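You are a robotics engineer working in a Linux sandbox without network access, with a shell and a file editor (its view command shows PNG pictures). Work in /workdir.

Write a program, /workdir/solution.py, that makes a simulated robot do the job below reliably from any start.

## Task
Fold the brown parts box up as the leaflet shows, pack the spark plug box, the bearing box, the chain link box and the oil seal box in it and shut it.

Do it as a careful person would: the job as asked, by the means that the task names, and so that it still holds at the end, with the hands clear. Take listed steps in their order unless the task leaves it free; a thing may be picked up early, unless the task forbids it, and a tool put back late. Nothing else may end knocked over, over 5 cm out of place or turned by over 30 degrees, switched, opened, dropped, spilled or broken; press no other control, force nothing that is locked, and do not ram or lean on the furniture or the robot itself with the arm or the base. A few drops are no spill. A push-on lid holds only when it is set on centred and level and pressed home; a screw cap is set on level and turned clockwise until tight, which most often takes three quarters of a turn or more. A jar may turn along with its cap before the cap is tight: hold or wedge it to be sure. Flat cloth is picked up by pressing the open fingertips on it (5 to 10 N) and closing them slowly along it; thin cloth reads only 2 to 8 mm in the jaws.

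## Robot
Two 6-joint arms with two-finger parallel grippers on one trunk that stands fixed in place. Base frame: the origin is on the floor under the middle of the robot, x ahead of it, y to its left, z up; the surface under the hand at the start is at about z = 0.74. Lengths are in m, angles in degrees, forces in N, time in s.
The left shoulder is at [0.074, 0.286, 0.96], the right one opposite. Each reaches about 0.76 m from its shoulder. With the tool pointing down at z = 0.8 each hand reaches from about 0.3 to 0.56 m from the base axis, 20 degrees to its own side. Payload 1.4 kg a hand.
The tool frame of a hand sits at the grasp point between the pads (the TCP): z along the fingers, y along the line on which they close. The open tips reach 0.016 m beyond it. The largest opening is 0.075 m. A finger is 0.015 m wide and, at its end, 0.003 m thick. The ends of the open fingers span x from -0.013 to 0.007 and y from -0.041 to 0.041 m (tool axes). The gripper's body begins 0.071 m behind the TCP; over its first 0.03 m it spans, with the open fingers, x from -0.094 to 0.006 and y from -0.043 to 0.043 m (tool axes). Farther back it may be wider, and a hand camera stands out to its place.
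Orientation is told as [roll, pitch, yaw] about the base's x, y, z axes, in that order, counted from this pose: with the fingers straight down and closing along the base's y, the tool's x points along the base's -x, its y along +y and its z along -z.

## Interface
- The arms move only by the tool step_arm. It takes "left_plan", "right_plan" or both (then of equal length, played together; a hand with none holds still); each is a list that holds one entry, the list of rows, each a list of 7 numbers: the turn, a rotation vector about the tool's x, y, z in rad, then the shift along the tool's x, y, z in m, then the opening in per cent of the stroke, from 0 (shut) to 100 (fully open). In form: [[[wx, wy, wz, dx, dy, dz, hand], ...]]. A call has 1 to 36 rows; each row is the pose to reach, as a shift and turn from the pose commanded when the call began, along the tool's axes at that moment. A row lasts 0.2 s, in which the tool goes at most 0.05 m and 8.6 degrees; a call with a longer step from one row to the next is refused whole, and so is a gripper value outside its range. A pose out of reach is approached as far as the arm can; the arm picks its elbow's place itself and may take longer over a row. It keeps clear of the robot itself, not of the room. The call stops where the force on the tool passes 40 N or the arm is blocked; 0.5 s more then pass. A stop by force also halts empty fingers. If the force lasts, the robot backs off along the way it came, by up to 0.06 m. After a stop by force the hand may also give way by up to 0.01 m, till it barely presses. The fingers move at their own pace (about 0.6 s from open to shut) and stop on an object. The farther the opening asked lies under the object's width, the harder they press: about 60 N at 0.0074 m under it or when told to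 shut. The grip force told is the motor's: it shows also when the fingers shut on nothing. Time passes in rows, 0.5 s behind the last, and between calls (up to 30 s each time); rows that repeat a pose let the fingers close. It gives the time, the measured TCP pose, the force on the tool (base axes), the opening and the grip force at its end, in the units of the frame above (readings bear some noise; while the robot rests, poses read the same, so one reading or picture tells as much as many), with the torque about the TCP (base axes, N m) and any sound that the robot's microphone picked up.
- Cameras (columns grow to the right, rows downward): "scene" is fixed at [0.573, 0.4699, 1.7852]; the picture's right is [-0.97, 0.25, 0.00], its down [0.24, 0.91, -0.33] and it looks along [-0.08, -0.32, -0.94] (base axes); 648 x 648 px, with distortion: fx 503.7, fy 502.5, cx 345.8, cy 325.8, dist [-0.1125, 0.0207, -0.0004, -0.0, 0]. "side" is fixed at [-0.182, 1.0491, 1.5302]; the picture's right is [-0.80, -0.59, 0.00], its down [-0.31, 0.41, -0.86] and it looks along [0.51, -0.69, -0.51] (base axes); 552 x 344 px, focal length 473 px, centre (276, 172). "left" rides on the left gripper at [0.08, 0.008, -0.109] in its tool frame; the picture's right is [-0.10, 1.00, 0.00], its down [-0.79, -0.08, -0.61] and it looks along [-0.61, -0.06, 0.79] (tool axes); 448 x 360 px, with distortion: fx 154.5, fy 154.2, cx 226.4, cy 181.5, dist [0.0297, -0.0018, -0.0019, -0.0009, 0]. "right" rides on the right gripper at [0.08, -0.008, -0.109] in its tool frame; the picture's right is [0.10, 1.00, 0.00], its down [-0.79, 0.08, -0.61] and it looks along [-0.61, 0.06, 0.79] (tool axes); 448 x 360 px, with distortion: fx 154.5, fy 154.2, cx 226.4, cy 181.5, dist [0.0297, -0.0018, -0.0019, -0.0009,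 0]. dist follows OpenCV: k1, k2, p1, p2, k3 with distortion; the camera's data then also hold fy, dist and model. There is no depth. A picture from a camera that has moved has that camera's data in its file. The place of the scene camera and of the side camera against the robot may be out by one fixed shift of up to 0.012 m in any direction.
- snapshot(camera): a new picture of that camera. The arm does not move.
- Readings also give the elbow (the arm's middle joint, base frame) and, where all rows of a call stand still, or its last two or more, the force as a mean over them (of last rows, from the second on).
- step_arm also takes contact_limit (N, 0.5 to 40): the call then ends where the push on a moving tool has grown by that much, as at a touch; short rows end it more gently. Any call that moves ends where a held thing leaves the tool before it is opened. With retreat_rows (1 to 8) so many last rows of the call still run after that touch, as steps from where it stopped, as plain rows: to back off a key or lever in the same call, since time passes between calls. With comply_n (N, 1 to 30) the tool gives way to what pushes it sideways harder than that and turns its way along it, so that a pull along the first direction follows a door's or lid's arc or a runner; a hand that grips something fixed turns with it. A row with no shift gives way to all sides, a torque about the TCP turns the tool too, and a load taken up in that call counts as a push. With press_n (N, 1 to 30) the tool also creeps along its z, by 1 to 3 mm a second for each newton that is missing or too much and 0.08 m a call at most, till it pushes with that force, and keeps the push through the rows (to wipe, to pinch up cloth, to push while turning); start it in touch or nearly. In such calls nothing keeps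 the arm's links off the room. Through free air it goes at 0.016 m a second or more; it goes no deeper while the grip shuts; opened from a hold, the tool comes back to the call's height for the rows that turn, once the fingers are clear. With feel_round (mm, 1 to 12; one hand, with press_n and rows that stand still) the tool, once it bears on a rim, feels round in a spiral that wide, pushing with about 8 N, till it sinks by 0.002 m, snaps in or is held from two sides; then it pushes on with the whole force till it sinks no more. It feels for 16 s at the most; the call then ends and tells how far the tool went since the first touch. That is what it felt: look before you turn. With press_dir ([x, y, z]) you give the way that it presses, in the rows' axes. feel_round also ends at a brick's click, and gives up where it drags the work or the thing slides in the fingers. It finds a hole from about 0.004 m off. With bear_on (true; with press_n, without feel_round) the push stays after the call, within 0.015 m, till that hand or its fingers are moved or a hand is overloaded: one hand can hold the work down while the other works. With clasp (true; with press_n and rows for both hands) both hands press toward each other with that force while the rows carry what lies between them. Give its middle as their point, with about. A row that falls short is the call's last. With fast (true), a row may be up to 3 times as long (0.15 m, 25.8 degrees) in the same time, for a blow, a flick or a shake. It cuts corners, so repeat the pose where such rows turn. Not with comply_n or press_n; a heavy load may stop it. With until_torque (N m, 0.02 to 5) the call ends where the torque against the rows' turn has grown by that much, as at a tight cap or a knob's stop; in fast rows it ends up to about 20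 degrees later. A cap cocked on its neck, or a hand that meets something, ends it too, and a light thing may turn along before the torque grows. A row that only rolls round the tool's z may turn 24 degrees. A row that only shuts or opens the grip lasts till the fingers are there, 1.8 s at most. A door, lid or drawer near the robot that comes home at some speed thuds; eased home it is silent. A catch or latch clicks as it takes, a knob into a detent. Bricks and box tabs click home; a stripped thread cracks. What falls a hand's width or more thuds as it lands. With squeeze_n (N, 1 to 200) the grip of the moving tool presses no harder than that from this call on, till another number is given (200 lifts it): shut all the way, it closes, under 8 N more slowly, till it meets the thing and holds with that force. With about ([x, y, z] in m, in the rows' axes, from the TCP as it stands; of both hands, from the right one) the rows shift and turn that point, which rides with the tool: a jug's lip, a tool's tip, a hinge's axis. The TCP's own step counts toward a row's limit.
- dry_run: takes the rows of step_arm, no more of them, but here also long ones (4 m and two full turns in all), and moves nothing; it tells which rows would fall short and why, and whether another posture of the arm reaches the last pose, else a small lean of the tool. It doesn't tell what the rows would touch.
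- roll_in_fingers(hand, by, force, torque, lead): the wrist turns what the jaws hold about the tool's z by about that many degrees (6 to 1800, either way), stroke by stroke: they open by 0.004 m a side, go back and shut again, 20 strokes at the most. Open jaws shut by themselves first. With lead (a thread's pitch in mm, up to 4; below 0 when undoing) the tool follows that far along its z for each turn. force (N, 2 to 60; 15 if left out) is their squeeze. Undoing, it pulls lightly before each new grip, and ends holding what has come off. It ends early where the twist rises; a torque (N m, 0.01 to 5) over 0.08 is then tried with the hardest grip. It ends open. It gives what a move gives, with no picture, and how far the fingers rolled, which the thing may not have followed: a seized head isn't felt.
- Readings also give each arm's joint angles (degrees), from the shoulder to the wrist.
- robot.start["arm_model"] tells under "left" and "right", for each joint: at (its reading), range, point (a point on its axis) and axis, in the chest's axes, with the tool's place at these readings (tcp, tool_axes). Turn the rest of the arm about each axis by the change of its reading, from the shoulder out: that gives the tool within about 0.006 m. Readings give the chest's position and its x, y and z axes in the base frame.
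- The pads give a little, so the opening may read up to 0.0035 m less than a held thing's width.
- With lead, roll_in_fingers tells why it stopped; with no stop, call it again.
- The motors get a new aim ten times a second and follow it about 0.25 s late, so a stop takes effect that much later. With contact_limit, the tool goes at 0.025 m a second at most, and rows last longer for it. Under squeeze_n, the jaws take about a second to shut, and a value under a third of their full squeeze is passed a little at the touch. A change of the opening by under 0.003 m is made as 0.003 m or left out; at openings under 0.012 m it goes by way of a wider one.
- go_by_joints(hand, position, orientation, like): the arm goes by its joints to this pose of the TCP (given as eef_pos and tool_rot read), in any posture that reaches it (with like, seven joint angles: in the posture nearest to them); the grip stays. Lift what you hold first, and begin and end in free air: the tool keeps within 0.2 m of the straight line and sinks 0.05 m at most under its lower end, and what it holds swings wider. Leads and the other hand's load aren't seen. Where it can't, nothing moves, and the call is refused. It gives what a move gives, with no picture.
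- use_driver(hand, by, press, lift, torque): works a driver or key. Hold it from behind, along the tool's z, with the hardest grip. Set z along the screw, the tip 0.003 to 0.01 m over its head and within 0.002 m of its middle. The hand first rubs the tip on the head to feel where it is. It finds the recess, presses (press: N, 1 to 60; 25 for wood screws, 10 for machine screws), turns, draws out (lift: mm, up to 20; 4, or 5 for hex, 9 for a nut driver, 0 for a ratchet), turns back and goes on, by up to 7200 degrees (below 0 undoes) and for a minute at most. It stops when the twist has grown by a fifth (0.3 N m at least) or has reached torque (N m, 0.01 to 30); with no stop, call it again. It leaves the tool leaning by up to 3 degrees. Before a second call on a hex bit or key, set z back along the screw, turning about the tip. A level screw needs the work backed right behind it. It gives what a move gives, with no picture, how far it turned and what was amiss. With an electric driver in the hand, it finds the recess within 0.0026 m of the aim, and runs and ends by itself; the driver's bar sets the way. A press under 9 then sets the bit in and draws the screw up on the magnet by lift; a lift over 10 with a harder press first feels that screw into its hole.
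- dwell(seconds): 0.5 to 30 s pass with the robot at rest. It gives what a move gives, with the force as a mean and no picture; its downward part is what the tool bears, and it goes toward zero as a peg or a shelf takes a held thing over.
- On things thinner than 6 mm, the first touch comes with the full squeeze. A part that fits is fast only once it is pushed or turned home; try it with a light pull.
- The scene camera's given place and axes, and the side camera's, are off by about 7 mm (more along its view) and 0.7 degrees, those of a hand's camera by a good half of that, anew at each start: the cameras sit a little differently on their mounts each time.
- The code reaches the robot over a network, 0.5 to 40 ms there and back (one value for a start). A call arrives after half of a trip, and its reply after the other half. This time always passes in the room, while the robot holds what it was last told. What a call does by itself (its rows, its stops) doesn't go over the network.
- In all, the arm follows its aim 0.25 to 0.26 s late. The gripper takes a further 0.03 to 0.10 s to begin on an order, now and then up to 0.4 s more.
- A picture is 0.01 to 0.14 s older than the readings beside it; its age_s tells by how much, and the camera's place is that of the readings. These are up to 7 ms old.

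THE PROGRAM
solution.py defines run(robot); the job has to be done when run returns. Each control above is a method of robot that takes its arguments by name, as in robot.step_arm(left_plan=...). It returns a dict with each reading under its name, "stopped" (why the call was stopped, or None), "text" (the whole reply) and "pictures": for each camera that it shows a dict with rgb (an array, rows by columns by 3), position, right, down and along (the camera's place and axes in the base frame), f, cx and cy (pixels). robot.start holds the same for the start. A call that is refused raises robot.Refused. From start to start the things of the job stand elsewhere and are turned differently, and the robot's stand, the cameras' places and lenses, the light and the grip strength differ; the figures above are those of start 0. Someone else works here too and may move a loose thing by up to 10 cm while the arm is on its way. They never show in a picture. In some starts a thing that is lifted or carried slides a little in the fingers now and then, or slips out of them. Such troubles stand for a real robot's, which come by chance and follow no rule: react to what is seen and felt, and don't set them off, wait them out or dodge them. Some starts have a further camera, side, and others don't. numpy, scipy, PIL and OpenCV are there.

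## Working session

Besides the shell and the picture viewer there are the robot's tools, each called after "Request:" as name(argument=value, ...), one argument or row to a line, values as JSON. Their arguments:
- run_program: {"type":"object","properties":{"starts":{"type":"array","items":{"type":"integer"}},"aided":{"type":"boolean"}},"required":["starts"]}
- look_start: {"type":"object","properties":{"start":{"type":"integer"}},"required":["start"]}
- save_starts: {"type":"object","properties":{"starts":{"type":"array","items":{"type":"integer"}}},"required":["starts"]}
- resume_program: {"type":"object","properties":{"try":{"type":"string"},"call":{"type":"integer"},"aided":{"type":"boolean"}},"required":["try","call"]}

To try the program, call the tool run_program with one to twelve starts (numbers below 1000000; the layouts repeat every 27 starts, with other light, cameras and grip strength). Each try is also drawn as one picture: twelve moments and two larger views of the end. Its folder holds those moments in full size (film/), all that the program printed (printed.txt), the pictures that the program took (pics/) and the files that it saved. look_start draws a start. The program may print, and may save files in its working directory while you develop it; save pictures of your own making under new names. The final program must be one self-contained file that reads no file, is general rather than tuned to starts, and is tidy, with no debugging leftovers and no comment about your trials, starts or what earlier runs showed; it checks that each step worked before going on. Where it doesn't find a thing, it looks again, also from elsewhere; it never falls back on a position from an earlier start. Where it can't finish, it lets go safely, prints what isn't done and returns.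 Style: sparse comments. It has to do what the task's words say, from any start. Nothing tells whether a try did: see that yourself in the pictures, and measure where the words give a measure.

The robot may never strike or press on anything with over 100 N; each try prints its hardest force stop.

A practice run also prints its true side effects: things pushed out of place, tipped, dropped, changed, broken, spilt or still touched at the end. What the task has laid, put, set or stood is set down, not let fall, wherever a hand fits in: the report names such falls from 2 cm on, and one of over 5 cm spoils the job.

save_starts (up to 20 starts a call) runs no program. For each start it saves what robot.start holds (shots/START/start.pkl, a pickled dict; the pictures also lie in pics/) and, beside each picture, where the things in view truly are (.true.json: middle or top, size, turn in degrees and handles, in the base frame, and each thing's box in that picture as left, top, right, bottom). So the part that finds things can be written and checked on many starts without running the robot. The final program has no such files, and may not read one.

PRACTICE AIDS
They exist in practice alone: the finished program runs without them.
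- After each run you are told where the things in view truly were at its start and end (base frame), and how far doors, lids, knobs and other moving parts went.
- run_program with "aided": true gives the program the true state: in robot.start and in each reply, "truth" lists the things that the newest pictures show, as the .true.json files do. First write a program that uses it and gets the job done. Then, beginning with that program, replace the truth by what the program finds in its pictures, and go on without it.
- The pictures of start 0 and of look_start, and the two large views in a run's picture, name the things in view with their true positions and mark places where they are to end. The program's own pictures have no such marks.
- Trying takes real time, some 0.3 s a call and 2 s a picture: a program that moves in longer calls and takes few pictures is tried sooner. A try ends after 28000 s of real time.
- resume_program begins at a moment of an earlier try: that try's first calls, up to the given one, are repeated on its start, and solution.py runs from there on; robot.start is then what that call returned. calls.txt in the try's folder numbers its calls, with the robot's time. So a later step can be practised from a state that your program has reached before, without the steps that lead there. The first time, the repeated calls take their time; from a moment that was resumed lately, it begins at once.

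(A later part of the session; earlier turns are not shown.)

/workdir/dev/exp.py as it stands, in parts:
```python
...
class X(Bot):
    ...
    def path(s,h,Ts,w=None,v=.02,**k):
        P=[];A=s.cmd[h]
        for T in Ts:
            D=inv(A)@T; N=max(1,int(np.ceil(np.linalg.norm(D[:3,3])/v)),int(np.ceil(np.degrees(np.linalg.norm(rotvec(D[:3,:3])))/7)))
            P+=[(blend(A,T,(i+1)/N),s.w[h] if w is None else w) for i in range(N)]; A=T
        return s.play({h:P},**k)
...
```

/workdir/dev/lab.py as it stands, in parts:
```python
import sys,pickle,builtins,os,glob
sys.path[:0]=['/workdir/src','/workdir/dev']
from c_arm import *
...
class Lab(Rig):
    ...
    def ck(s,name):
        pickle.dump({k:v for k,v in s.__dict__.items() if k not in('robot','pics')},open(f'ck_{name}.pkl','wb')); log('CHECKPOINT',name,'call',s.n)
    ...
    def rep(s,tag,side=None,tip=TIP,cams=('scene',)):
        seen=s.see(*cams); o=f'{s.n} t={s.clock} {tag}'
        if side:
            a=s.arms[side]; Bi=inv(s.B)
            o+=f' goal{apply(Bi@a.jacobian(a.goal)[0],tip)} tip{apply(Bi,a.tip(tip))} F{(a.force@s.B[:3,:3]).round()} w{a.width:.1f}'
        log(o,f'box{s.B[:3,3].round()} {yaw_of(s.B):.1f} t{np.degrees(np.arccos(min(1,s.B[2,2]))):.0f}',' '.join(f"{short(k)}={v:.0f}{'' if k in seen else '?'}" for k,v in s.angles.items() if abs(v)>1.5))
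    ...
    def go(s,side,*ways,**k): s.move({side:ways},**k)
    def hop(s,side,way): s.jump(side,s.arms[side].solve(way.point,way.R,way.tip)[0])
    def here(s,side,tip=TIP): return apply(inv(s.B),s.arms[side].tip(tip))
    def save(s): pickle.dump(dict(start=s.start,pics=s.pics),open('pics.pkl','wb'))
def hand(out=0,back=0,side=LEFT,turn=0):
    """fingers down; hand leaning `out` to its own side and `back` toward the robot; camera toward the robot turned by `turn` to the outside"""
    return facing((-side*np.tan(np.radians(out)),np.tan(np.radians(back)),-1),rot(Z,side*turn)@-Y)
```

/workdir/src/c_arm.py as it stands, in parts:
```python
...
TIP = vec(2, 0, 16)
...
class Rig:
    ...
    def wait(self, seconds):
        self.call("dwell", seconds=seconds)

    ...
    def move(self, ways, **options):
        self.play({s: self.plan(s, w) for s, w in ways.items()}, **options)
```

Request:
run_program(
  starts=[0,19],
  aided=true,
)

```text
start 0: the program ran to its end; ended at 139 s after 183 calls; force stops 0; side effects: pk box is still touched; picture: runs/016_start0/film.png
truly, at the start (base frame, m): brown parts box middle [0.434, 0.036, 0.741], turned -108.0 degrees; spark plug box middle [0.468, -0.346, 0.76], turned 53.0 degrees; brown parts box inside top [0.436, 0.035, 0.743], turned -108.0 degrees; bearing box middle [0.519, -0.279, 0.758], turned 53.0 degrees; chain link box middle [0.375, -0.276, 0.758], turned 53.0 degrees; oil seal box middle [0.427, -0.209, 0.757], turned 53.0 degrees; brown parts box inner wall middle [0.287, 0.083, 0.741], turned to -0.0 degrees (shut 90.0, open 0.0); brown parts box wall top middle [0.314, 0.074, 0.741], turned to -0.0 degrees (shut 90.0, open 0.0); brown parts box front wall middle [0.341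, 0.066, 0.741], turned to -0.0 degrees (shut 90.0, open 0.0); brown parts box right front ear middle [0.304, -0.051, 0.741], turned to -0.0 degrees (shut 90.0, open 0.0); brown parts box right side middle [0.397, -0.08, 0.741], turned to 0.0 degrees (shut 90.0, open 0.0); brown parts box left front ear middle [0.378, 0.182, 0.741], turned to -0.0 degrees (shut 90.0, open 0.0); order board middle [0.449, -0.276, 0.744], turned 53.0 degrees; brown parts box left side middle [0.471, 0.152, 0.741], turned to 0.0 degrees (shut 90.0, open 0.0); brown parts box back wall middle [0.527, 0.006, 0.741], turned to -0.0 degrees (shut 90.0, open 0.0); brown parts box right back ear middle [0.489, -0.11, 0.741], turned to 0.0 degrees (shut 90.0, open 0.0)
truly, at the end (base frame, m): brown parts box middle [0.435, 0.038, 0.741], turned -107.0 degrees; spark plug box middle [0.468, -0.346, 0.76], turned 53.0 degrees; brown parts box inside top [0.436, 0.038, 0.743], turned -107.0 degrees; bearing box middle [0.519, -0.279, 0.758], turned 53.0 degrees; chain link box middle [0.375, -0.276, 0.758], turned 53.0 degrees; oil seal box middle [0.427, -0.209, 0.757], turned 53.0 degrees; brown parts box left side middle [0.471, 0.155, 0.742], turned to 1.1 degrees (shut 90.0, open 0.0); brown parts box front wall middle [0.342, 0.067, 0.742], turned to 0.0 degrees (shut 90.0, open 0.0); brown parts box right side middle [0.399, -0.078, 0.742], turned to 0.0 degrees (shut 90.0, open 0.0); brown parts box left front ear middle [0.378, 0.184, 0.742], turned to 0.0 degrees (shut 90.0, open 0.0); brown parts box back wall middle [0.528, 0.01, 0.741], turned to 0.0 degrees (shut 90.0, open 0.0); brown parts box left back ear middle [0.563, 0.126, 0.742], turned to 0.0 degrees (shut 90.0, open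 0.0); brown parts box wall top middle [0.314, 0.076, 0.742], turned to -0.0 degrees (shut 90.0, open 0.0); brown parts box right front ear middle [0.305, -0.049, 0.742], turned to 0.0 degrees (shut 90.0, open 0.0); brown parts box right back ear middle [0.491, -0.107, 0.742], turned to 0.0 degrees (shut 90.0, open 0.0); brown parts box inner wall middle [0.287, 0.084, 0.742], turned to -0.0 degrees (shut 90.0, open 0.0)
truly, parts that move: brown parts box inner wall turns from 90 (shut) to 0 (open) degrees: -0 at the start, -0 to -0 on the way, -0 at the end; brown parts box wall top turns from 90 (shut) to 0 (open) degrees: -0 at the start, -0 to -0 on the way, -0 at the end; brown parts box front wall turns from 90 (shut) to 0 (open) degrees: -0 at the start, -0 to -0 on the way, 0 at the end; brown parts box right front ear turns from 90 (shut) to 0 (open) degrees: -0 at the start, -0 to -0 on the way, 0 at the end; brown parts box right side turns from 90 (shut) to 0 (open) degrees: 0 at the start, 0 to 0 on the way, 0 at the end; brown parts box left front ear turns from 90 (shut) to 0 (open) degrees: -0 at the start, -0 to -0 on the way, 0 at the end; brown parts box left side turns from 90 (shut) to 0 (open) degrees: 0 at the start, 0 to 5.1 on the way, 1.1 at the end; brown parts box back wall turns from 90 (shut) to 0 (open) degrees: -0 at the start, -0 to -0 on the way, 0 at the end

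start 19: the program ran to its end; ended at 144 s after 183 calls; force stops 0; side effects: pk box is still touched; picture: runs/016_start19/film.png
truly, at the start (base frame, m): brown parts box middle [0.424, 0.046, 0.741], turned -104.0 degrees; spark plug box middle [0.445, -0.265, 0.76], turned -101.0 degrees; brown parts box inside top [0.426, 0.045, 0.743], turned -104.0 degrees; bearing box middle [0.43, -0.349, 0.758], turned -101.0 degrees; chain link box middle [0.559, -0.286, 0.758], turned -101.0 degrees; oil seal box middle [0.544, -0.37, 0.757], turned -101.0 degrees; brown parts box inner wall middle [0.274, 0.083, 0.741], turned to -0.0 degrees (shut 90.0, open 0.0); brown parts box wall top middle [0.302, 0.076, 0.741], turned to -0.0 degrees (shut 90.0, open 0.0); brown parts box front wall middle [0.33, 0.069, 0.741], turned to -0.0 degrees (shut 90.0, open 0.0); brown parts box right front ear middle [0.3, -0.049, 0.741], turned to -0.0 degrees (shut 90.0, open 0.0); brown parts box right side middle [0.395, -0.073, 0.741], turned to 0.0 degrees (shut 90.0, open 0.0); brown parts box left front ear middle [0.359, 0.188, 0.741], turned to -0.0 degrees (shut 90.0, open 0.0); brown parts box left side middle [0.454, 0.164, 0.741], turned to 0.0 degrees (shut 90.0, open 0.0); brown parts box back wall middle [0.519, 0.022, 0.741], turned to -0.0 degrees (shut 90.0, open 0.0); brown parts box right back ear middle [0.489, -0.096, 0.741], turned to 0.0 degrees (shut 90.0, open 0.0); brown parts box left back ear middle [0.548, 0.141, 0.741], turned to 0.0 degrees (shut 90.0, open 0.0)
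truly, at the end (base frame, m): brown parts box middle [0.424, 0.045, 0.741], turned -104.0 degrees; spark plug box middle [0.445, -0.265, 0.76], turned -101.0 degrees; brown parts box inside top [0.426, 0.044, 0.743], turned -104.0 degrees; bearing box middle [0.43, -0.349, 0.758], turned -101.0 degrees; chain link box middle [0.559, -0.286, 0.758], turned -101.0 degrees; oil seal box middle [0.544, -0.37, 0.757], turned -101.0 degrees; brown parts box right side middle [0.394, -0.074, 0.742], turned to 0.3 degrees (shut 90.0, open 0.0); brown parts box front wall middle [0.33, 0.068, 0.741], turned to -0.0 degrees (shut 90.0, open 0.0); brown parts box left side middle [0.454, 0.163, 0.741], turned to 0.0 degrees (shut 90.0, open 0.0); brown parts box right front ear middle [0.3, -0.05, 0.742], turned to 0.0 degrees (shut 90.0, open 0.0); brown parts box back wall middle [0.518, 0.021, 0.741], turned to 0.0 degrees (shut 90.0, open 0.0); brown parts box right back ear middle [0.488, -0.097, 0.742], turned to 0.0 degrees (shut 90.0, open 0.0); brown parts box wall top middle [0.302, 0.076, 0.742], turned to -0.0 degrees (shut 90.0, open 0.0); brown parts box left front ear middle [0.36, 0.187, 0.742], turned to -0.0 degrees (shut 90.0, open 0.0); brown parts box left back ear middle [0.548, 0.139, 0.741], turned to 0.0 degrees (shut 90.0, open 0.0); brown parts box inner wall middle [0.274, 0.083, 0.742], turned to -0.0 degrees (shut 90.0, open 0.0)
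truly, parts that move: brown parts box inner wall turns from 90 (shut) to 0 (open) degrees: -0 at the start, -0 to -0 on the way, -0 at the end; brown parts box wall top turns from 90 (shut) to 0 (open) degrees: -0 at the start, -0 to -0 on the way, -0 at the end; brown parts box front wall turns from 90 (shut) to 0 (open) degrees: -0 at the start, -0 to -0 on the way, -0 at the end; brown parts box right front ear turns from 90 (shut) to 0 (open) degrees: -0 at the start, -0 to -0 on the way, 0 at the end; brown parts box right side turns from 90 (shut) to 0 (open) degrees: 0 at the start, 0 to 9.6 on the way, 0.3 at the end; brown parts box left front ear turns from 90 (shut) to 0 (open) degrees: -0 at the start, -0 to -0 on the way, -0 at the end; brown parts box left side turns from 90 (shut) to 0 (open) degrees: 0 at the start, 0 to 0 on the way, 0 at the end; brown parts box back wall turns from 90 (shut) to 0 (open) degrees: -0 at the start, -0 to -0 on the way, 0 at the end
```

```bash
cd /workdir; for d in runs/016*; do echo $d; cat $d/log.txt; done
```

```text
runs/016_start0
9 out12 back8 turn0 F7 w30 z-0.5 x143.5 dz0.4 f[-5.  2.] -> x143.2 rise4.8 edge3.9 f[-3. -4.] rest 0.9
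15 out12 back8 turn0 F13 w30 z-1.5 x141.6 dz0.5 f[-9.  8.] -> x141.5 rise3.6 edge2.3 f[-10.  -4.] rest 1.1
21 out12 back0 turn0 F7 w30 z-1.7 x148.3 dz-0.0 f[-4.  7.] -> x143.3 rise4.4 edge3.2 f[-3. -5.] rest 0.7
27 out12 back0 turn0 F13 w30 z-1.7 x142.2 dz0.1 f[-8.  6.] -> x141.4 rise5.2 edge3.2 f[-8. -3.] rest 0.5
33 out12 back20 turn0 F7 w30 z-0.2 x147.8 dz-0.0 f[-8.  8.] -> x144.0 rise5.0 edge2.7 f[-4. -6.] rest 1.2
39 out12 back20 turn0 F13 w30 z-0.1 x142.9 dz0.1 f[-5.  0.] -> x141.0 rise4.5 edge3.2 f[-8. -4.] rest 0.7
45 out6 back8 turn0 F7 w75 z-0.8 x147.3 dz-0.2 f[-6.  5.] -> x143.7 rise4.4 edge3.8 f[-3. -4.] rest 0.7
51 out6 back8 turn0 F13 w75 z-1.5 x147.5 dz0.0 f[-9.  8.] -> x142.3 rise3.6 edge2.0 f[-6. -5.] rest 1.2
57 out6 back0 turn0 F7 w75 z-2.3 x148.8 dz0.2 f[-6.  9.] -> x143.9 rise3.8 edge3.1 f[-3. -2.] rest 0.9
63 out6 back0 turn0 F13 w75 z-1.8 x146.1 dz-0.1 f[-10.   8.] -> x141.5 rise4.5 edge3.5 f[-7. -4.] rest 1.1
69 out6 back20 turn0 F7 w75 z-0.3 x150.3 dz-0.3 f[-7. 10.] -> x143.9 rise3.6 edge2.1 f[-4. -6.] rest 0.8
75 out6 back20 turn0 F13 w75 z-0.9 x146.6 dz0.2 f[-9. 12.] -> x142.5 rise3.0 edge1.4 f[-6. -5.] rest 0.9
81 out20 back8 turn0 F7 w30 z-0.9 x143.8 dz0.2 f[-2.  2.] -> x143.8 rise6.0 edge4.3 f[-5. -4.] rest 0.8
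87 out20 back8 turn0 F13 w30 z-0.5 x141.8 dz0.8 f[-10.   4.] -> x141.9 rise4.0 edge2.7 f[-9. -5.] rest 0.7
93 out20 back0 turn0 F7 w30 z-1.7 x150.2 dz0.7 f[-9.  7.] -> x143.8 rise3.0 edge1.2 f[-3. -5.] rest 1.2
99 out20 back0 turn0 F13 w30 z-1.3 x142.3 dz0.6 f[-10.   4.] -> x142.0 rise3.4 edge2.0 f[-7. -5.] rest 0.9
105 out20 back20 turn0 F7 w30 z-0.2 x148.5 dz0.7 f[-9.  9.] -> x143.5 rise2.6 edge1.5 f[-6. -4.] rest 1.2
111 out20 back20 turn0 F13 w30 z-0.4 x141.9 dz1.0 f[-9.  7.] -> x141.6 rise3.8 edge3.2 f[-9. -5.] rest 0.9
117 out12 back8 turn0 F7 w0 z-1.6 x151.1 dz0.4 f[-9.  9.] -> x144.2 rise4.7 edge3.9 f[-4. -4.] rest 1.1
123 out12 back8 turn0 F13 w0 z-1.3 x142.2 dz-0.1 f[-9.  7.] -> x142.3 rise3.5 edge1.9 f[-10.  -4.] rest 0.9
129 out12 back0 turn0 F7 w0 z-2.1 x148.2 dz0.3 f[-3.  4.] -> x143.8 rise4.0 edge2.6 f[-6. -4.] rest 1.0
135 out12 back0 turn0 F13 w0 z-2.0 x142.7 dz0.2 f[-9.  9.] -> x141.9 rise5.1 edge3.5 f[-10.  -4.] rest 0.8
141 out12 back20 turn0 F7 w0 z-1.0 x147.7 dz0.3 f[-8. 15.] -> x144.0 rise3.5 edge1.3 f[-6. -4.] rest 1.3
147 out12 back20 turn0 F13 w0 z-0.2 x142.9 dz0.6 f[-9.  7.] -> x142.2 rise4.0 edge3.1 f[-8. -5.] rest 0.9
153 out0 back8 turn0 F7 w0 z-1.4 x149.1 dz-0.4 f[-6.  7.] -> x144.9 rise4.0 edge3.1 f[-4. -4.] rest 1.3
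159 out0 back8 turn0 F13 w0 z-0.9 x143.6 dz-0.7 f[-8.  7.] -> x142.7 rise5.1 edge4.6 f[-8. -4.] rest 1.0
165 out0 back0 turn0 F7 w0 z-1.9 x149.8 dz-0.1 f[-6.  7.] -> x144.9 rise4.7 edge4.0 f[-3. -3.] rest 1.1
171 out0 back0 turn0 F13 w0 z-2.0 x147.0 dz-0.1 f[-10.   7.] -> x143.6 rise3.9 edge3.2 f[-8. -3.] rest 0.6
177 out0 back20 turn0 F7 w0 z-1.0 x147.8 dz0.1 f[-6. 14.] -> x144.8 rise3.4 edge1.3 f[-4. -5.] rest 1.3
183 out0 back20 turn0 F13 w0 z-0.8 x146.4 dz0.1 f[-10.  10.] -> x143.5 rise4.7 edge4.1 f[-7. -3.] rest 1.1
runs/016_start19
9 out12 back8 turn0 F7 w30 z-0.6 x145.5 dz0.5 f[8. 2.] -> x144.5 rise7.4 edge6.1 f[ 2. -5.] rest 0.3
15 out12 back8 turn0 F13 w30 z-0.5 x144.4 dz1.4 f[12.  2.] -> x134.0 rise10.9 edge0.3 f[-3. -4.] rest 0.3
21 out12 back0 turn0 F7 w30 z-1.4 x145.0 dz1.1 f[8. 2.] -> x144.6 rise4.8 edge4.6 f[ 4. -6.] rest 0.7
27 out12 back0 turn0 F13 w30 z-0.8 x143.9 dz2.0 f[12.  0.] -> x143.1 rise7.2 edge7.9 f[ 3. -6.] rest -0.0
33 out12 back20 turn0 F7 w30 z0.3 x154.4 dz0.2 f[11.  7.] -> x135.1 rise10.2 edge-0.0 f[-3. -4.] rest -0.0
39 out12 back20 turn0 F13 w30 z0.2 x145.4 dz1.6 f[8. 5.] -> x143.8 rise5.0 edge4.2 f[ 8. -6.] rest 0.6
45 out6 back8 turn0 F7 w75 z-0.9 x145.2 dz1.0 f[9. 1.] -> x144.8 rise5.3 edge5.0 f[ 3. -5.] rest 0.8
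51 out6 back8 turn0 F13 w75 z-0.9 x144.8 dz1.6 f[10. -0.] -> x143.3 rise6.7 edge7.4 f[ 7. -6.] rest -0.0
57 out6 back0 turn0 F7 w75 z-0.9 x145.7 dz1.4 f[10.  1.] -> x144.8 rise5.9 edge4.9 f[ 2. -6.] rest 0.6
63 out6 back0 turn0 F13 w75 z-0.9 x144.0 dz3.0 f[9. 0.] -> x143.3 rise5.9 edge7.1 f[ 7. -5.] rest 0.3
69 out6 back20 turn0 F7 w75 z0.3 x145.8 dz1.0 f[8. 1.] -> x145.7 rise5.5 edge5.3 f[ 3. -5.] rest 0.6
75 out6 back20 turn0 F13 w75 z-0.0 x145.0 dz1.2 f[12.  1.] -> x143.6 rise6.2 edge5.7 f[ 5. -6.] rest -0.0
81 out20 back8 turn0 F7 w30 z-0.3 x146.0 dz1.5 f[4. 2.] -> x136.1 rise9.6 edge-0.0 f[-2. -3.] rest -0.0
87 out20 back8 turn0 F13 w30 z-0.3 x144.4 dz1.7 f[7. 1.] -> x144.2 rise6.2 edge6.2 f[ 3. -5.] rest 0.2
93 out20 back0 turn0 F7 w30 z-0.6 x145.4 dz0.3 f[8. 3.] -> x139.8 rise9.6 edge0.4 f[-1. -3.] rest 0.5
99 out20 back0 turn0 F13 w30 z-0.5 x144.1 dz0.8 f[10.  0.] -> x144.0 rise7.3 edge7.0 f[ 7. -5.] rest -0.0
105 out20 back20 turn0 F7 w30 z0.3 x153.8 dz0.0 f[14. 15.] -> x136.2 rise9.6 edge0.0 f[-1. -3.] rest 0.0
111 out20 back20 turn0 F13 w30 z0.6 x152.2 dz0.4 f[16. 12.] -> x125.0 rise16.0 edge-0.0 f[-1. -4.] rest -0.0
117 out12 back8 turn0 F7 w0 z-0.8 x146.4 dz1.0 f[8. 2.] -> x134.9 rise10.4 edge1.1 f[-3. -3.] rest 1.2
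123 out12 back8 turn0 F13 w0 z-0.7 x145.5 dz1.0 f[12.  2.] -> x144.9 rise6.0 edge6.4 f[ 6. -6.] rest 0.3
129 out12 back0 turn0 F7 w0 z-0.7 x146.0 dz0.1 f[9. 2.] -> x134.7 rise10.9 edge0.5 f[-1. -4.] rest 0.6
135 out12 back0 turn0 F13 w0 z-1.3 x144.9 dz2.1 f[12.  2.] -> x144.2 rise5.7 edge6.4 f[ 9. -4.] rest 0.1
141 out12 back20 turn0 F7 w0 z-0.3 x153.0 dz0.4 f[11. 15.] -> x136.3 rise9.4 edge0.1 f[ 1. -3.] rest 0.1
147 out12 back20 turn0 F13 w0 z-0.5 x150.9 dz0.8 f[14. 12.] -> x125.2 rise14.5 edge-0.0 f[ 0. -4.] rest -0.0
153 out0 back8 turn0 F7 w0 z-1.5 x146.5 dz1.4 f[7. 2.] -> x145.6 rise5.8 edge5.3 f[ 4. -5.] rest 0.5
159 out0 back8 turn0 F13 w0 z-1.3 x145.5 dz1.4 f[12.  2.] -> x144.6 rise6.5 edge6.5 f[ 7. -5.] rest 0.4
165 out0 back0 turn0 F7 w0 z-1.8 x146.4 dz0.9 f[3. 3.] -> x146.1 rise6.4 edge6.1 f[ 1. -4.] rest 0.5
171 out0 back0 turn0 F13 w0 z-1.0 x145.4 dz1.7 f[14.  2.] -> x144.2 rise7.8 edge8.6 f[ 1. -4.] rest 0.0
177 out0 back20 turn0 F7 w0 z-0.5 x150.6 dz0.5 f[7. 4.] -> x146.0 rise6.2 edge4.9 f[-1. -4.] rest 0.9
183 out0 back20 turn0 F13 w0 z-0.1 x145.9 dz1.3 f[12.  1.] -> x145.2 rise6.7 edge7.1 f[ 6. -5.] rest 0.3
```

```bash
cat > /workdir/solution.py <<'E'
import sys
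sys.path.insert(0,'/workdir/dev')
from lab import *
def hold(b,s,x,y,out=20,back=10,N=20):
    R=hand(out,back,s)
    b.go(s,b.W((x,y,45),R,w=0),b.W((x,y,10),R),b.W((x,y,3),R,v=40),b.W((x,y,3),R,push=(0,0,-N)))
def side(b,s,lean):
    W=b.W; tip=TIP; cam=(b.arms[s].name,)
    R=hand(lean,4,s)
    b.move({s:[W((s*160,0,70),R,tip,0)],-s:[W((-s*30,0,90),hand(25,10,-s),w=0)]})
    hold(b,-s,-s*25,0,25)
    b.go(s,W((s*154,0,12),R,tip),W((s*154,0,0),R,tip,v=40,push=(0,0,-3))); b.rep('down',s,tip,cam)
    z=b.here(s,tip)[2]
    b.go(s,W((s*149.5,0,z),R,tip,v=20,push=(-s*4,0,-2)),W((s*148.5,0,z),R,tip,push=(-s*10,0,-2))); b.rep('in',s,tip,cam)
    for A in ((4,8,12,16),(20,24),(28,32)):
        b.go(s,*[W((s*(96.5+52*cos(a)),0,z+52*sin(a)),R,tip,push=(-s*10*cos(a/2),0,2-10*sin(a/2)),v=25) for a in A]); b.rep(f'lift{a if 0 else A[-1]}',s,tip,cam)
    R2=hand(38,8,s)
    b.go(s,W((s*158,0,z+26),R,tip),W((s*158,0,z+14),R2,tip),W((s*156,0,z+3),R2,tip,v=40)); R=R2; b.rep('low',s,tip,cam)
    b.go(s,W((s*144,0,z+3),R,tip,v=25,push=(-s*2,0,0))); b.rep('under',s,tip,cam)
    def P(a,r=40,f=3.5): return W((s*(96.5+r*cos(a)+3*sin(a)),0,MID+r*sin(a)-3*cos(a)),R,tip,push=(-s*f*sin(a),0,f*cos(a)),v=50)
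    b.go(s,*[P(a,47 if a<40 else 40) for a in range(10,91,10)]); b.rep('90',s,tip,cam)
    b.go(s,*[P(a) for a in (100,110,120,130,138)]); b.rep('138',s,tip,cam)
    b.wait(4)
    b.go(s,*[P(a,42,0) for a in (120,100,80,65)],W((s*135,0,75),R,tip)); b.rep('off',s,tip,cam+('scene',))
    b.go(-s,W((-s*25,0,3),hand(25,10,-s)),W((-s*30,0,90),hand(25,10,-s)))
def run(robot):
    st={0.434:0,0.424:19,0.458:23}[robot.start['truth'][0]['centre'][0]]
    b=Lab(robot,st)
    try:
        for s in (LEFT,RIGHT): b.hop(s,b.W((s*150,0,130),hand(10,10,s)))
        side(b,LEFT,0); side(b,RIGHT,-6); b.rep('sides',cams=('left','right','scene','side')); b.ck('sides')
    finally: b.save()
E
```

```text
(no output)
```

Request:
run_program(
  starts=[0,19],
  aided=true,
)

```text
start 0: the program ran to its end; ended at 56 s after 56 calls; force stops 0; side effects: none; picture: runs/017_start0/film.png
truly, at the start (base frame, m): brown parts box middle [0.434, 0.036, 0.741], turned -108.0 degrees; spark plug box middle [0.468, -0.346, 0.76], turned 53.0 degrees; brown parts box inside top [0.436, 0.035, 0.743], turned -108.0 degrees; bearing box middle [0.519, -0.279, 0.758], turned 53.0 degrees; chain link box middle [0.375, -0.276, 0.758], turned 53.0 degrees; oil seal box middle [0.427, -0.209, 0.757], turned 53.0 degrees; brown parts box inner wall middle [0.287, 0.083, 0.741], turned to -0.0 degrees (shut 90.0, open 0.0); brown parts box wall top middle [0.314, 0.074, 0.741], turned to -0.0 degrees (shut 90.0, open 0.0); brown parts box front wall middle [0.341, 0.066, 0.741], turned to -0.0 degrees (shut 90.0, open 0.0); brown parts box right front ear middle [0.304, -0.051, 0.741], turned to -0.0 degrees (shut 90.0, open 0.0); brown parts box right side middle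 [0.397, -0.08, 0.741], turned to 0.0 degrees (shut 90.0, open 0.0); brown parts box left front ear middle [0.378, 0.182, 0.741], turned to -0.0 degrees (shut 90.0, open 0.0); order board middle [0.449, -0.276, 0.744], turned 53.0 degrees; brown parts box left side middle [0.471, 0.152, 0.741], turned to 0.0 degrees (shut 90.0, open 0.0); brown parts box back wall middle [0.527, 0.006, 0.741], turned to -0.0 degrees (shut 90.0, open 0.0); brown parts box right back ear middle [0.489, -0.11, 0.741], turned to 0.0 degrees (shut 90.0, open 0.0)
truly, at the end (base frame, m): brown parts box middle [0.436, 0.038, 0.742], turned -108.0 degrees; spark plug box middle [0.468, -0.346, 0.76], turned 53.0 degrees; brown parts box inside top [0.438, 0.038, 0.743], turned -108.0 degrees; bearing box middle [0.519, -0.279, 0.758], turned 53.0 degrees; chain link box middle [0.375, -0.276, 0.758], turned 53.0 degrees; oil seal box middle [0.427, -0.209, 0.757], turned 53.0 degrees; brown parts box right side middle [0.399, -0.078, 0.742], turned to 0.0 degrees (shut 90.0, open 0.0); brown parts box right front ear middle [0.306, -0.048, 0.742], turned to 0.0 degrees (shut 90.0, open 0.0); brown parts box right back ear middle [0.491, -0.107, 0.742], turned to 0.0 degrees (shut 90.0, open 0.0); brown parts box left side middle [0.473, 0.155, 0.742], turned to 0.3 degrees (shut 90.0, open 0.0); brown parts box front wall middle [0.343, 0.068, 0.742], turned to 0.0 degrees (shut 90.0, open 0.0); brown parts box back wall middle [0.529, 0.009, 0.742], turned to -0.0 degrees (shut 90.0, open 0.0); brown parts box left front ear middle [0.381, 0.184, 0.742], turned to 0.0 degrees (shut 90.0, open 0.0); brown parts box wall top middle [0.316, 0.077, 0.742], turned to -0.0 degrees (shut 90.0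, open 0.0); brown parts box left back ear middle [0.565, 0.125, 0.742], turned to 0.0 degrees (shut 90.0, open 0.0); brown parts box inner wall middle [0.289, 0.085, 0.742], turned to -0.0 degrees (shut 90.0, open 0.0)
truly, parts that move: brown parts box inner wall turns from 90 (shut) to 0 (open) degrees: -0 at the start, -0 to -0 on the way, -0 at the end; brown parts box wall top turns from 90 (shut) to 0 (open) degrees: -0 at the start, -0 to -0 on the way, -0 at the end; brown parts box front wall turns from 90 (shut) to 0 (open) degrees: -0 at the start, -0 to -0 on the way, 0 at the end; brown parts box right front ear turns from 90 (shut) to 0 (open) degrees: -0 at the start, -0 to -0 on the way, 0 at the end; brown parts box right side turns from 90 (shut) to 0 (open) degrees: 0 at the start, 0 to 1.6 on the way, 0 at the end; brown parts box left front ear turns from 90 (shut) to 0 (open) degrees: -0 at the start, -0 to -0 on the way, 0 at the end; brown parts box left side turns from 90 (shut) to 0 (open) degrees: 0 at the start, 0 to 11.5 on the way, 0.3 at the end; brown parts box back wall turns from 90 (shut) to 0 (open) degrees: -0 at the start, -0 to -0 on the way, -0 at the end

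start 19: the program ran to its end; ended at 57 s after 56 calls; force stops 0; side effects: none; picture: runs/017_start19/film.png
truly, at the start (base frame, m): brown parts box middle [0.424, 0.046, 0.741], turned -104.0 degrees; spark plug box middle [0.445, -0.265, 0.76], turned -101.0 degrees; brown parts box inside top [0.426, 0.045, 0.743], turned -104.0 degrees; bearing box middle [0.43, -0.349, 0.758], turned -101.0 degrees; chain link box middle [0.559, -0.286, 0.758], turned -101.0 degrees; oil seal box middle [0.544, -0.37, 0.757], turned -101.0 degrees; brown parts box inner wall middle [0.274, 0.083, 0.741], turned to -0.0 degrees (shut 90.0, open 0.0); brown parts box wall top middle [0.302, 0.076, 0.741], turned to -0.0 degrees (shut 90.0, open 0.0); brown parts box front wall middle [0.33, 0.069, 0.741], turned to -0.0 degrees (shut 90.0, open 0.0); brown parts box right front ear middle [0.3, -0.049, 0.741], turned to -0.0 degrees (shut 90.0, open 0.0); brown parts box right side middle [0.395, -0.073, 0.741], turned to 0.0 degrees (shut 90.0, open 0.0); brown parts box left front ear middle [0.359, 0.188, 0.741], turned to -0.0 degrees (shut 90.0, open 0.0); brown parts box left side middle [0.454, 0.164, 0.741], turned to 0.0 degrees (shut 90.0, open 0.0); brown parts box back wall middle [0.519, 0.022, 0.741], turned to -0.0 degrees (shut 90.0, open 0.0); brown parts box right back ear middle [0.489, -0.096, 0.741], turned to 0.0 degrees (shut 90.0, open 0.0); brown parts box left back ear middle [0.548, 0.141, 0.741], turned to 0.0 degrees (shut 90.0, open 0.0)
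truly, at the end (base frame, m): brown parts box middle [0.425, 0.046, 0.742], turned -104.0 degrees; spark plug box middle [0.445, -0.265, 0.76], turned -101.0 degrees; brown parts box inside top [0.426, 0.046, 0.743], turned -104.0 degrees; bearing box middle [0.43, -0.349, 0.758], turned -101.0 degrees; chain link box middle [0.559, -0.286, 0.758], turned -101.0 degrees; oil seal box middle [0.544, -0.37, 0.757], turned -101.0 degrees; brown parts box right side middle [0.395, -0.072, 0.742], turned to 0.1 degrees (shut 90.0, open 0.0); brown parts box right front ear middle [0.301, -0.049, 0.742], turned to 0.0 degrees (shut 90.0, open 0.0); brown parts box left side middle [0.454, 0.165, 0.742], turned to 0.0 degrees (shut 90.0, open 0.0); brown parts box right back ear middle [0.489, -0.095, 0.742], turned to 0.0 degrees (shut 90.0, open 0.0); brown parts box front wall middle [0.33, 0.07, 0.742], turned to 0.0 degrees (shut 90.0, open 0.0); brown parts box back wall middle [0.519, 0.023, 0.742], turned to 0.0 degrees (shut 90.0, open 0.0); brown parts box left front ear middle [0.359, 0.188, 0.742], turned to 0.0 degrees (shut 90.0, open 0.0); brown parts box wall top middle [0.302, 0.077, 0.742], turned to -0.0 degrees (shut 90.0, open 0.0); brown parts box left back ear middle [0.548, 0.142, 0.742], turned to 0.0 degrees (shut 90.0, open 0.0); brown parts box inner wall middle [0.275, 0.084, 0.742], turned to -0.0 degrees (shut 90.0, open 0.0)
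truly, parts that move: brown parts box inner wall turns from 90 (shut) to 0 (open) degrees: -0 at the start, -0 to -0 on the way, -0 at the end; brown parts box wall top turns from 90 (shut) to 0 (open) degrees: -0 at the start, -0 to -0 on the way, -0 at the end; brown parts box front wall turns from 90 (shut) to 0 (open) degrees: -0 at the start, -0 to -0 on the way, 0 at the end; brown parts box right front ear turns from 90 (shut) to 0 (open) degrees: -0 at the start, -0 to -0 on the way, 0 at the end; brown parts box right side turns from 90 (shut) to 0 (open) degrees: 0 at the start, 0 to 0.9 on the way, 0.1 at the end; brown parts box left front ear turns from 90 (shut) to 0 (open) degrees: -0 at the start, -0 to -0 on the way, 0 at the end; brown parts box left side turns from 90 (shut) to 0 (open) degrees: 0 at the start, 0 to 13.3 on the way, 0 at the end; brown parts box back wall turns from 90 (shut) to 0 (open) degrees: -0 at the start, -0 to -0 on the way, 0 at the end
```

```bash
cd /workdir; cat > dev/ll <<'E'
#!/bin/bash
n=$(ls -d /workdir/runs/* | tail -1 | xargs basename | cut -d_ -f1)
for d in /workdir/runs/${n}_*; do echo "== $(basename $d)"; cat $d/log.txt 2>/dev/null | ${1:-cat}; done
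E
chmod +x dev/ll; dev/ll
```

```text
== 017_start0
6 t=7.4 down goal[-153.1   -0.1    0. ] tip[-153.8   -2.6   -1.2] F[-0. -0.  3.] w0.0 box[434.  37. 740.] -107.7 t0 
8 t=8.3 in goal[-148.5    0.    -1.2] tip[-149.1   -3.    -2.1] F[-8. -0.  6.] w0.0 box[434.  37. 740.] -107.7 t0 
10 t=9.7 lift16 goal[-146.5   -0.    13.1] tip[-143.8   -1.9   10.4] F[-7.  2. -6.] w0.0 box[434.  37. 740.] -107.7 t0 Ls=12
12 t=10.7 lift24 goal[-144.    -0.    19.9] tip[-127.9   -0.7   18.6] F[ 0.  1. -3.] w0.0 box[434.  37. 740.] -107.7 t0 
14 t=11.7 lift32 goal[-140.6   -0.    26.3] tip[-121.4   -1.7   24.6] F[-1.  2. -3.] w0.0 box[434.  37. 740.] -107.7 t0 
16 t=14.5 low goal[-155.8   -0.3    1.8] tip[-155.3   -1.2    1.3] F[ 1. -2.  3.] w0.0 box[434.  37. 740.] -107.8 t0 
18 t=15.7 under goal[-144.     0.     1.8] tip[-144.7    0.2    1.2] F[-8.  8. -3.] w0.0 box[434.  37. 740.] -107.8 t0 
20 t=18.1 90 goal[-99.5   0.   41.5] tip[-93.6  -0.8  42.8] F[-3. 10. -3.] w0.0 box[434.  37. 740.] -107.8 t0 
22 t=19.6 138 goal[-68.8   0.   30.5] tip[-65.2  -2.9  29.1] F[-1.  1.  0.] w0.0 box[434.  37. 740.] -107.8 t0 
26 t=26.8 off goal[-134.9   -0.2   75. ] tip[-133.4    1.3   74.6] F[-1.  1. -3.] w0.0 box[435.  37. 740.] -107.8 t0 
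31 t=34.3 down goal[155.7  -0.8   0. ] tip[156.4  -2.2   0.1] F[0. 1. 6.] w0.0 box[436.  38. 740.] -107.8 t0 
33 t=35.7 in goal[148.3  -0.2   0.1] tip[148.1  -1.3   2.5] F[11. -4.  1.] w0.0 box[436.  38. 740.] -107.7 t0 Rs=2
35 t=37.1 lift16 goal[146.7   0.2  14.4] tip[134.4  -0.8  17. ] F[-1.  2. -4.] w0.0 box[436.  38. 740.] -107.8 t0 
37 t=38.0 lift24 goal[143.8  -0.2  21.2] tip[125.    0.5  23.1] F[ 0.  1. -4.] w0.0 box[436.  38. 740.] -107.7 t0 
39 t=39.0 lift32 goal[140.6  -0.   27.6] tip[122.6  -0.3  29. ] F[-0.  1. -3.] w0.0 box[436.  38. 740.] -107.7 t0 
41 t=42.1 low goal[155.9   0.1   3.1] tip[157.1   0.1   1.7] F[ 2. -3.  4.] w0.0 box[436.  38. 740.] -107.7 t0 
43 t=43.3 under goal[144.   -0.    3.1] tip[141.7  -0.5   4.2] F[ 2. -3.  4.] w0.0 box[436.  38. 740.] -107.7 t0 
45 t=45.7 90 goal[99.5 -0.  41.5] tip[96.7 -0.4 43.1] F[ 4. -3.  1.] w0.0 box[436.  38. 740.] -107.7 t0 
47 t=47.2 138 goal[68.6  0.1 30.5] tip[69.8  0.1 29.1] F[ 3. -3.  3.] w0.0 box[436.  38. 740.] -107.8 t0 
51 t=54.3 off goal[135.  -0.  75.] tip[132.4   2.4  75.9] F[-3.  4. -2.] w0.0 box[436.  38. 740.] -107.8 t0 
56 t=56.3 sides box[436.  38. 740.] -107.8 t0 
CHECKPOINT sides call 56
== 017_start19
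6 t=8.0 down goal[-153.8    0.2    0. ] tip[-153.6   -1.3   -0.5] F[-2.  0.  3.] w0.0 box[424.  46. 740.] -103.9 t0 
8 t=9.2 in goal[-148.5    0.    -0.5] tip[-145.5   -1.1   -0.9] F[-7. -8.  4.] w0.0 box[424.  46. 740.] -103.9 t0 
10 t=10.6 lift16 goal[-146.5   -0.    13.8] tip[-143.4   -0.1   12.5] F[-6.  3. -6.] w0.0 box[424.  46. 740.] -103.9 t0 Ls=13
12 t=11.6 lift24 goal[-144.    -0.    20.6] tip[-125.    -1.2   20.3] F[-0.  3. -4.] w0.0 box[424.  46. 740.] -103.9 t0 
14 t=12.5 lift32 goal[-140.6   -0.    27. ] tip[-121.5   -1.3   26.4] F[ 0.  2. -4.] w0.0 box[424.  46. 740.] -103.9 t0 
16 t=15.3 low goal[-156.     0.     2.5] tip[-155.6   -0.3    1.6] F[ 3. -9.  2.] w0.0 box[424.  46. 740.] -103.9 t0 
18 t=16.5 under goal[-144.     0.     2.5] tip[-144.4   -0.3    2.5] F[-7.  7. -3.] w0.0 box[424.  46. 740.] -103.9 t0 
20 t=18.9 90 goal[-99.5  -0.2  41.5] tip[-92.2   0.   44.5] F[-0. -1. -3.] w0.0 box[425.  46. 740.] -103.9 t0 
22 t=20.5 138 goal[-68.8   0.   30.5] tip[-65.6  -0.8  28.7] F[-0. -2.  2.] w0.0 box[425.  46. 740.] -103.9 t0 
26 t=27.6 off goal[-134.8   -0.1   75. ] tip[-133.5   -0.    74.5] F[-1.  7. -2.] w0.0 box[425.  46. 740.] -104.0 t0 
31 t=35.1 down goal[154.6  -0.6   0. ] tip[156.1  -2.5  -0.8] F[ 1. -0.  6.] w0.0 box[425.  47. 740.] -103.8 t0 
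33 t=36.2 in goal[148.5  -0.   -0.8] tip[147.7  -3.9   0.8] F[10. -4.  2.] w0.0 box[425.  47. 740.] -103.8 t0 
35 t=37.6 lift16 goal[146.5  -0.   13.5] tip[133.6  -2.7  17.2] F[-1.  0. -3.] w0.0 box[425.  47. 740.] -103.8 t0 
37 t=38.6 lift24 goal[144.   -0.   20.3] tip[125.   -0.5  22.2] F[ 0.  1. -3.] w0.0 box[425.  47. 740.] -103.8 t0 
39 t=39.6 lift32 goal[140.4   0.3  26.8] tip[122.3  -1.8  27.7] F[ 0.  1. -3.] w0.0 box[425.  47. 740.] -103.9 t0 
41 t=42.6 low goal[156.    0.    2.2] tip[156.6  -0.3   2.4] F[ 1. -1.  3.] w0.0 box[425.  47. 740.] -103.9 t0 
43 t=43.8 under goal[144.    0.    2.2] tip[141.2   0.4   4. ] F[ 2. -3.  3.] w0.0 box[425.  47. 740.] -103.9 t0 
45 t=46.1 90 goal[99.5 -0.  41.5] tip[94.7 -0.5 44.1] F[ 3. -3.  1.] w0.0 box[425.  47. 740.] -103.9 t0 
47 t=47.9 138 goal[68.8 -0.  30.5] tip[68.7 -0.9 28.2] F[ 4. -4.  3.] w0.0 box[425.  47. 740.] -103.9 t0 
51 t=55.0 off goal[134.8  -0.   75. ] tip[133.8   1.7  74.5] F[-2.  4. -2.] w0.0 box[425.  46. 740.] -103.9 t0 
56 t=57.2 sides box[425.  46. 740.] -103.9 t0 
CHECKPOINT sides call 56
```

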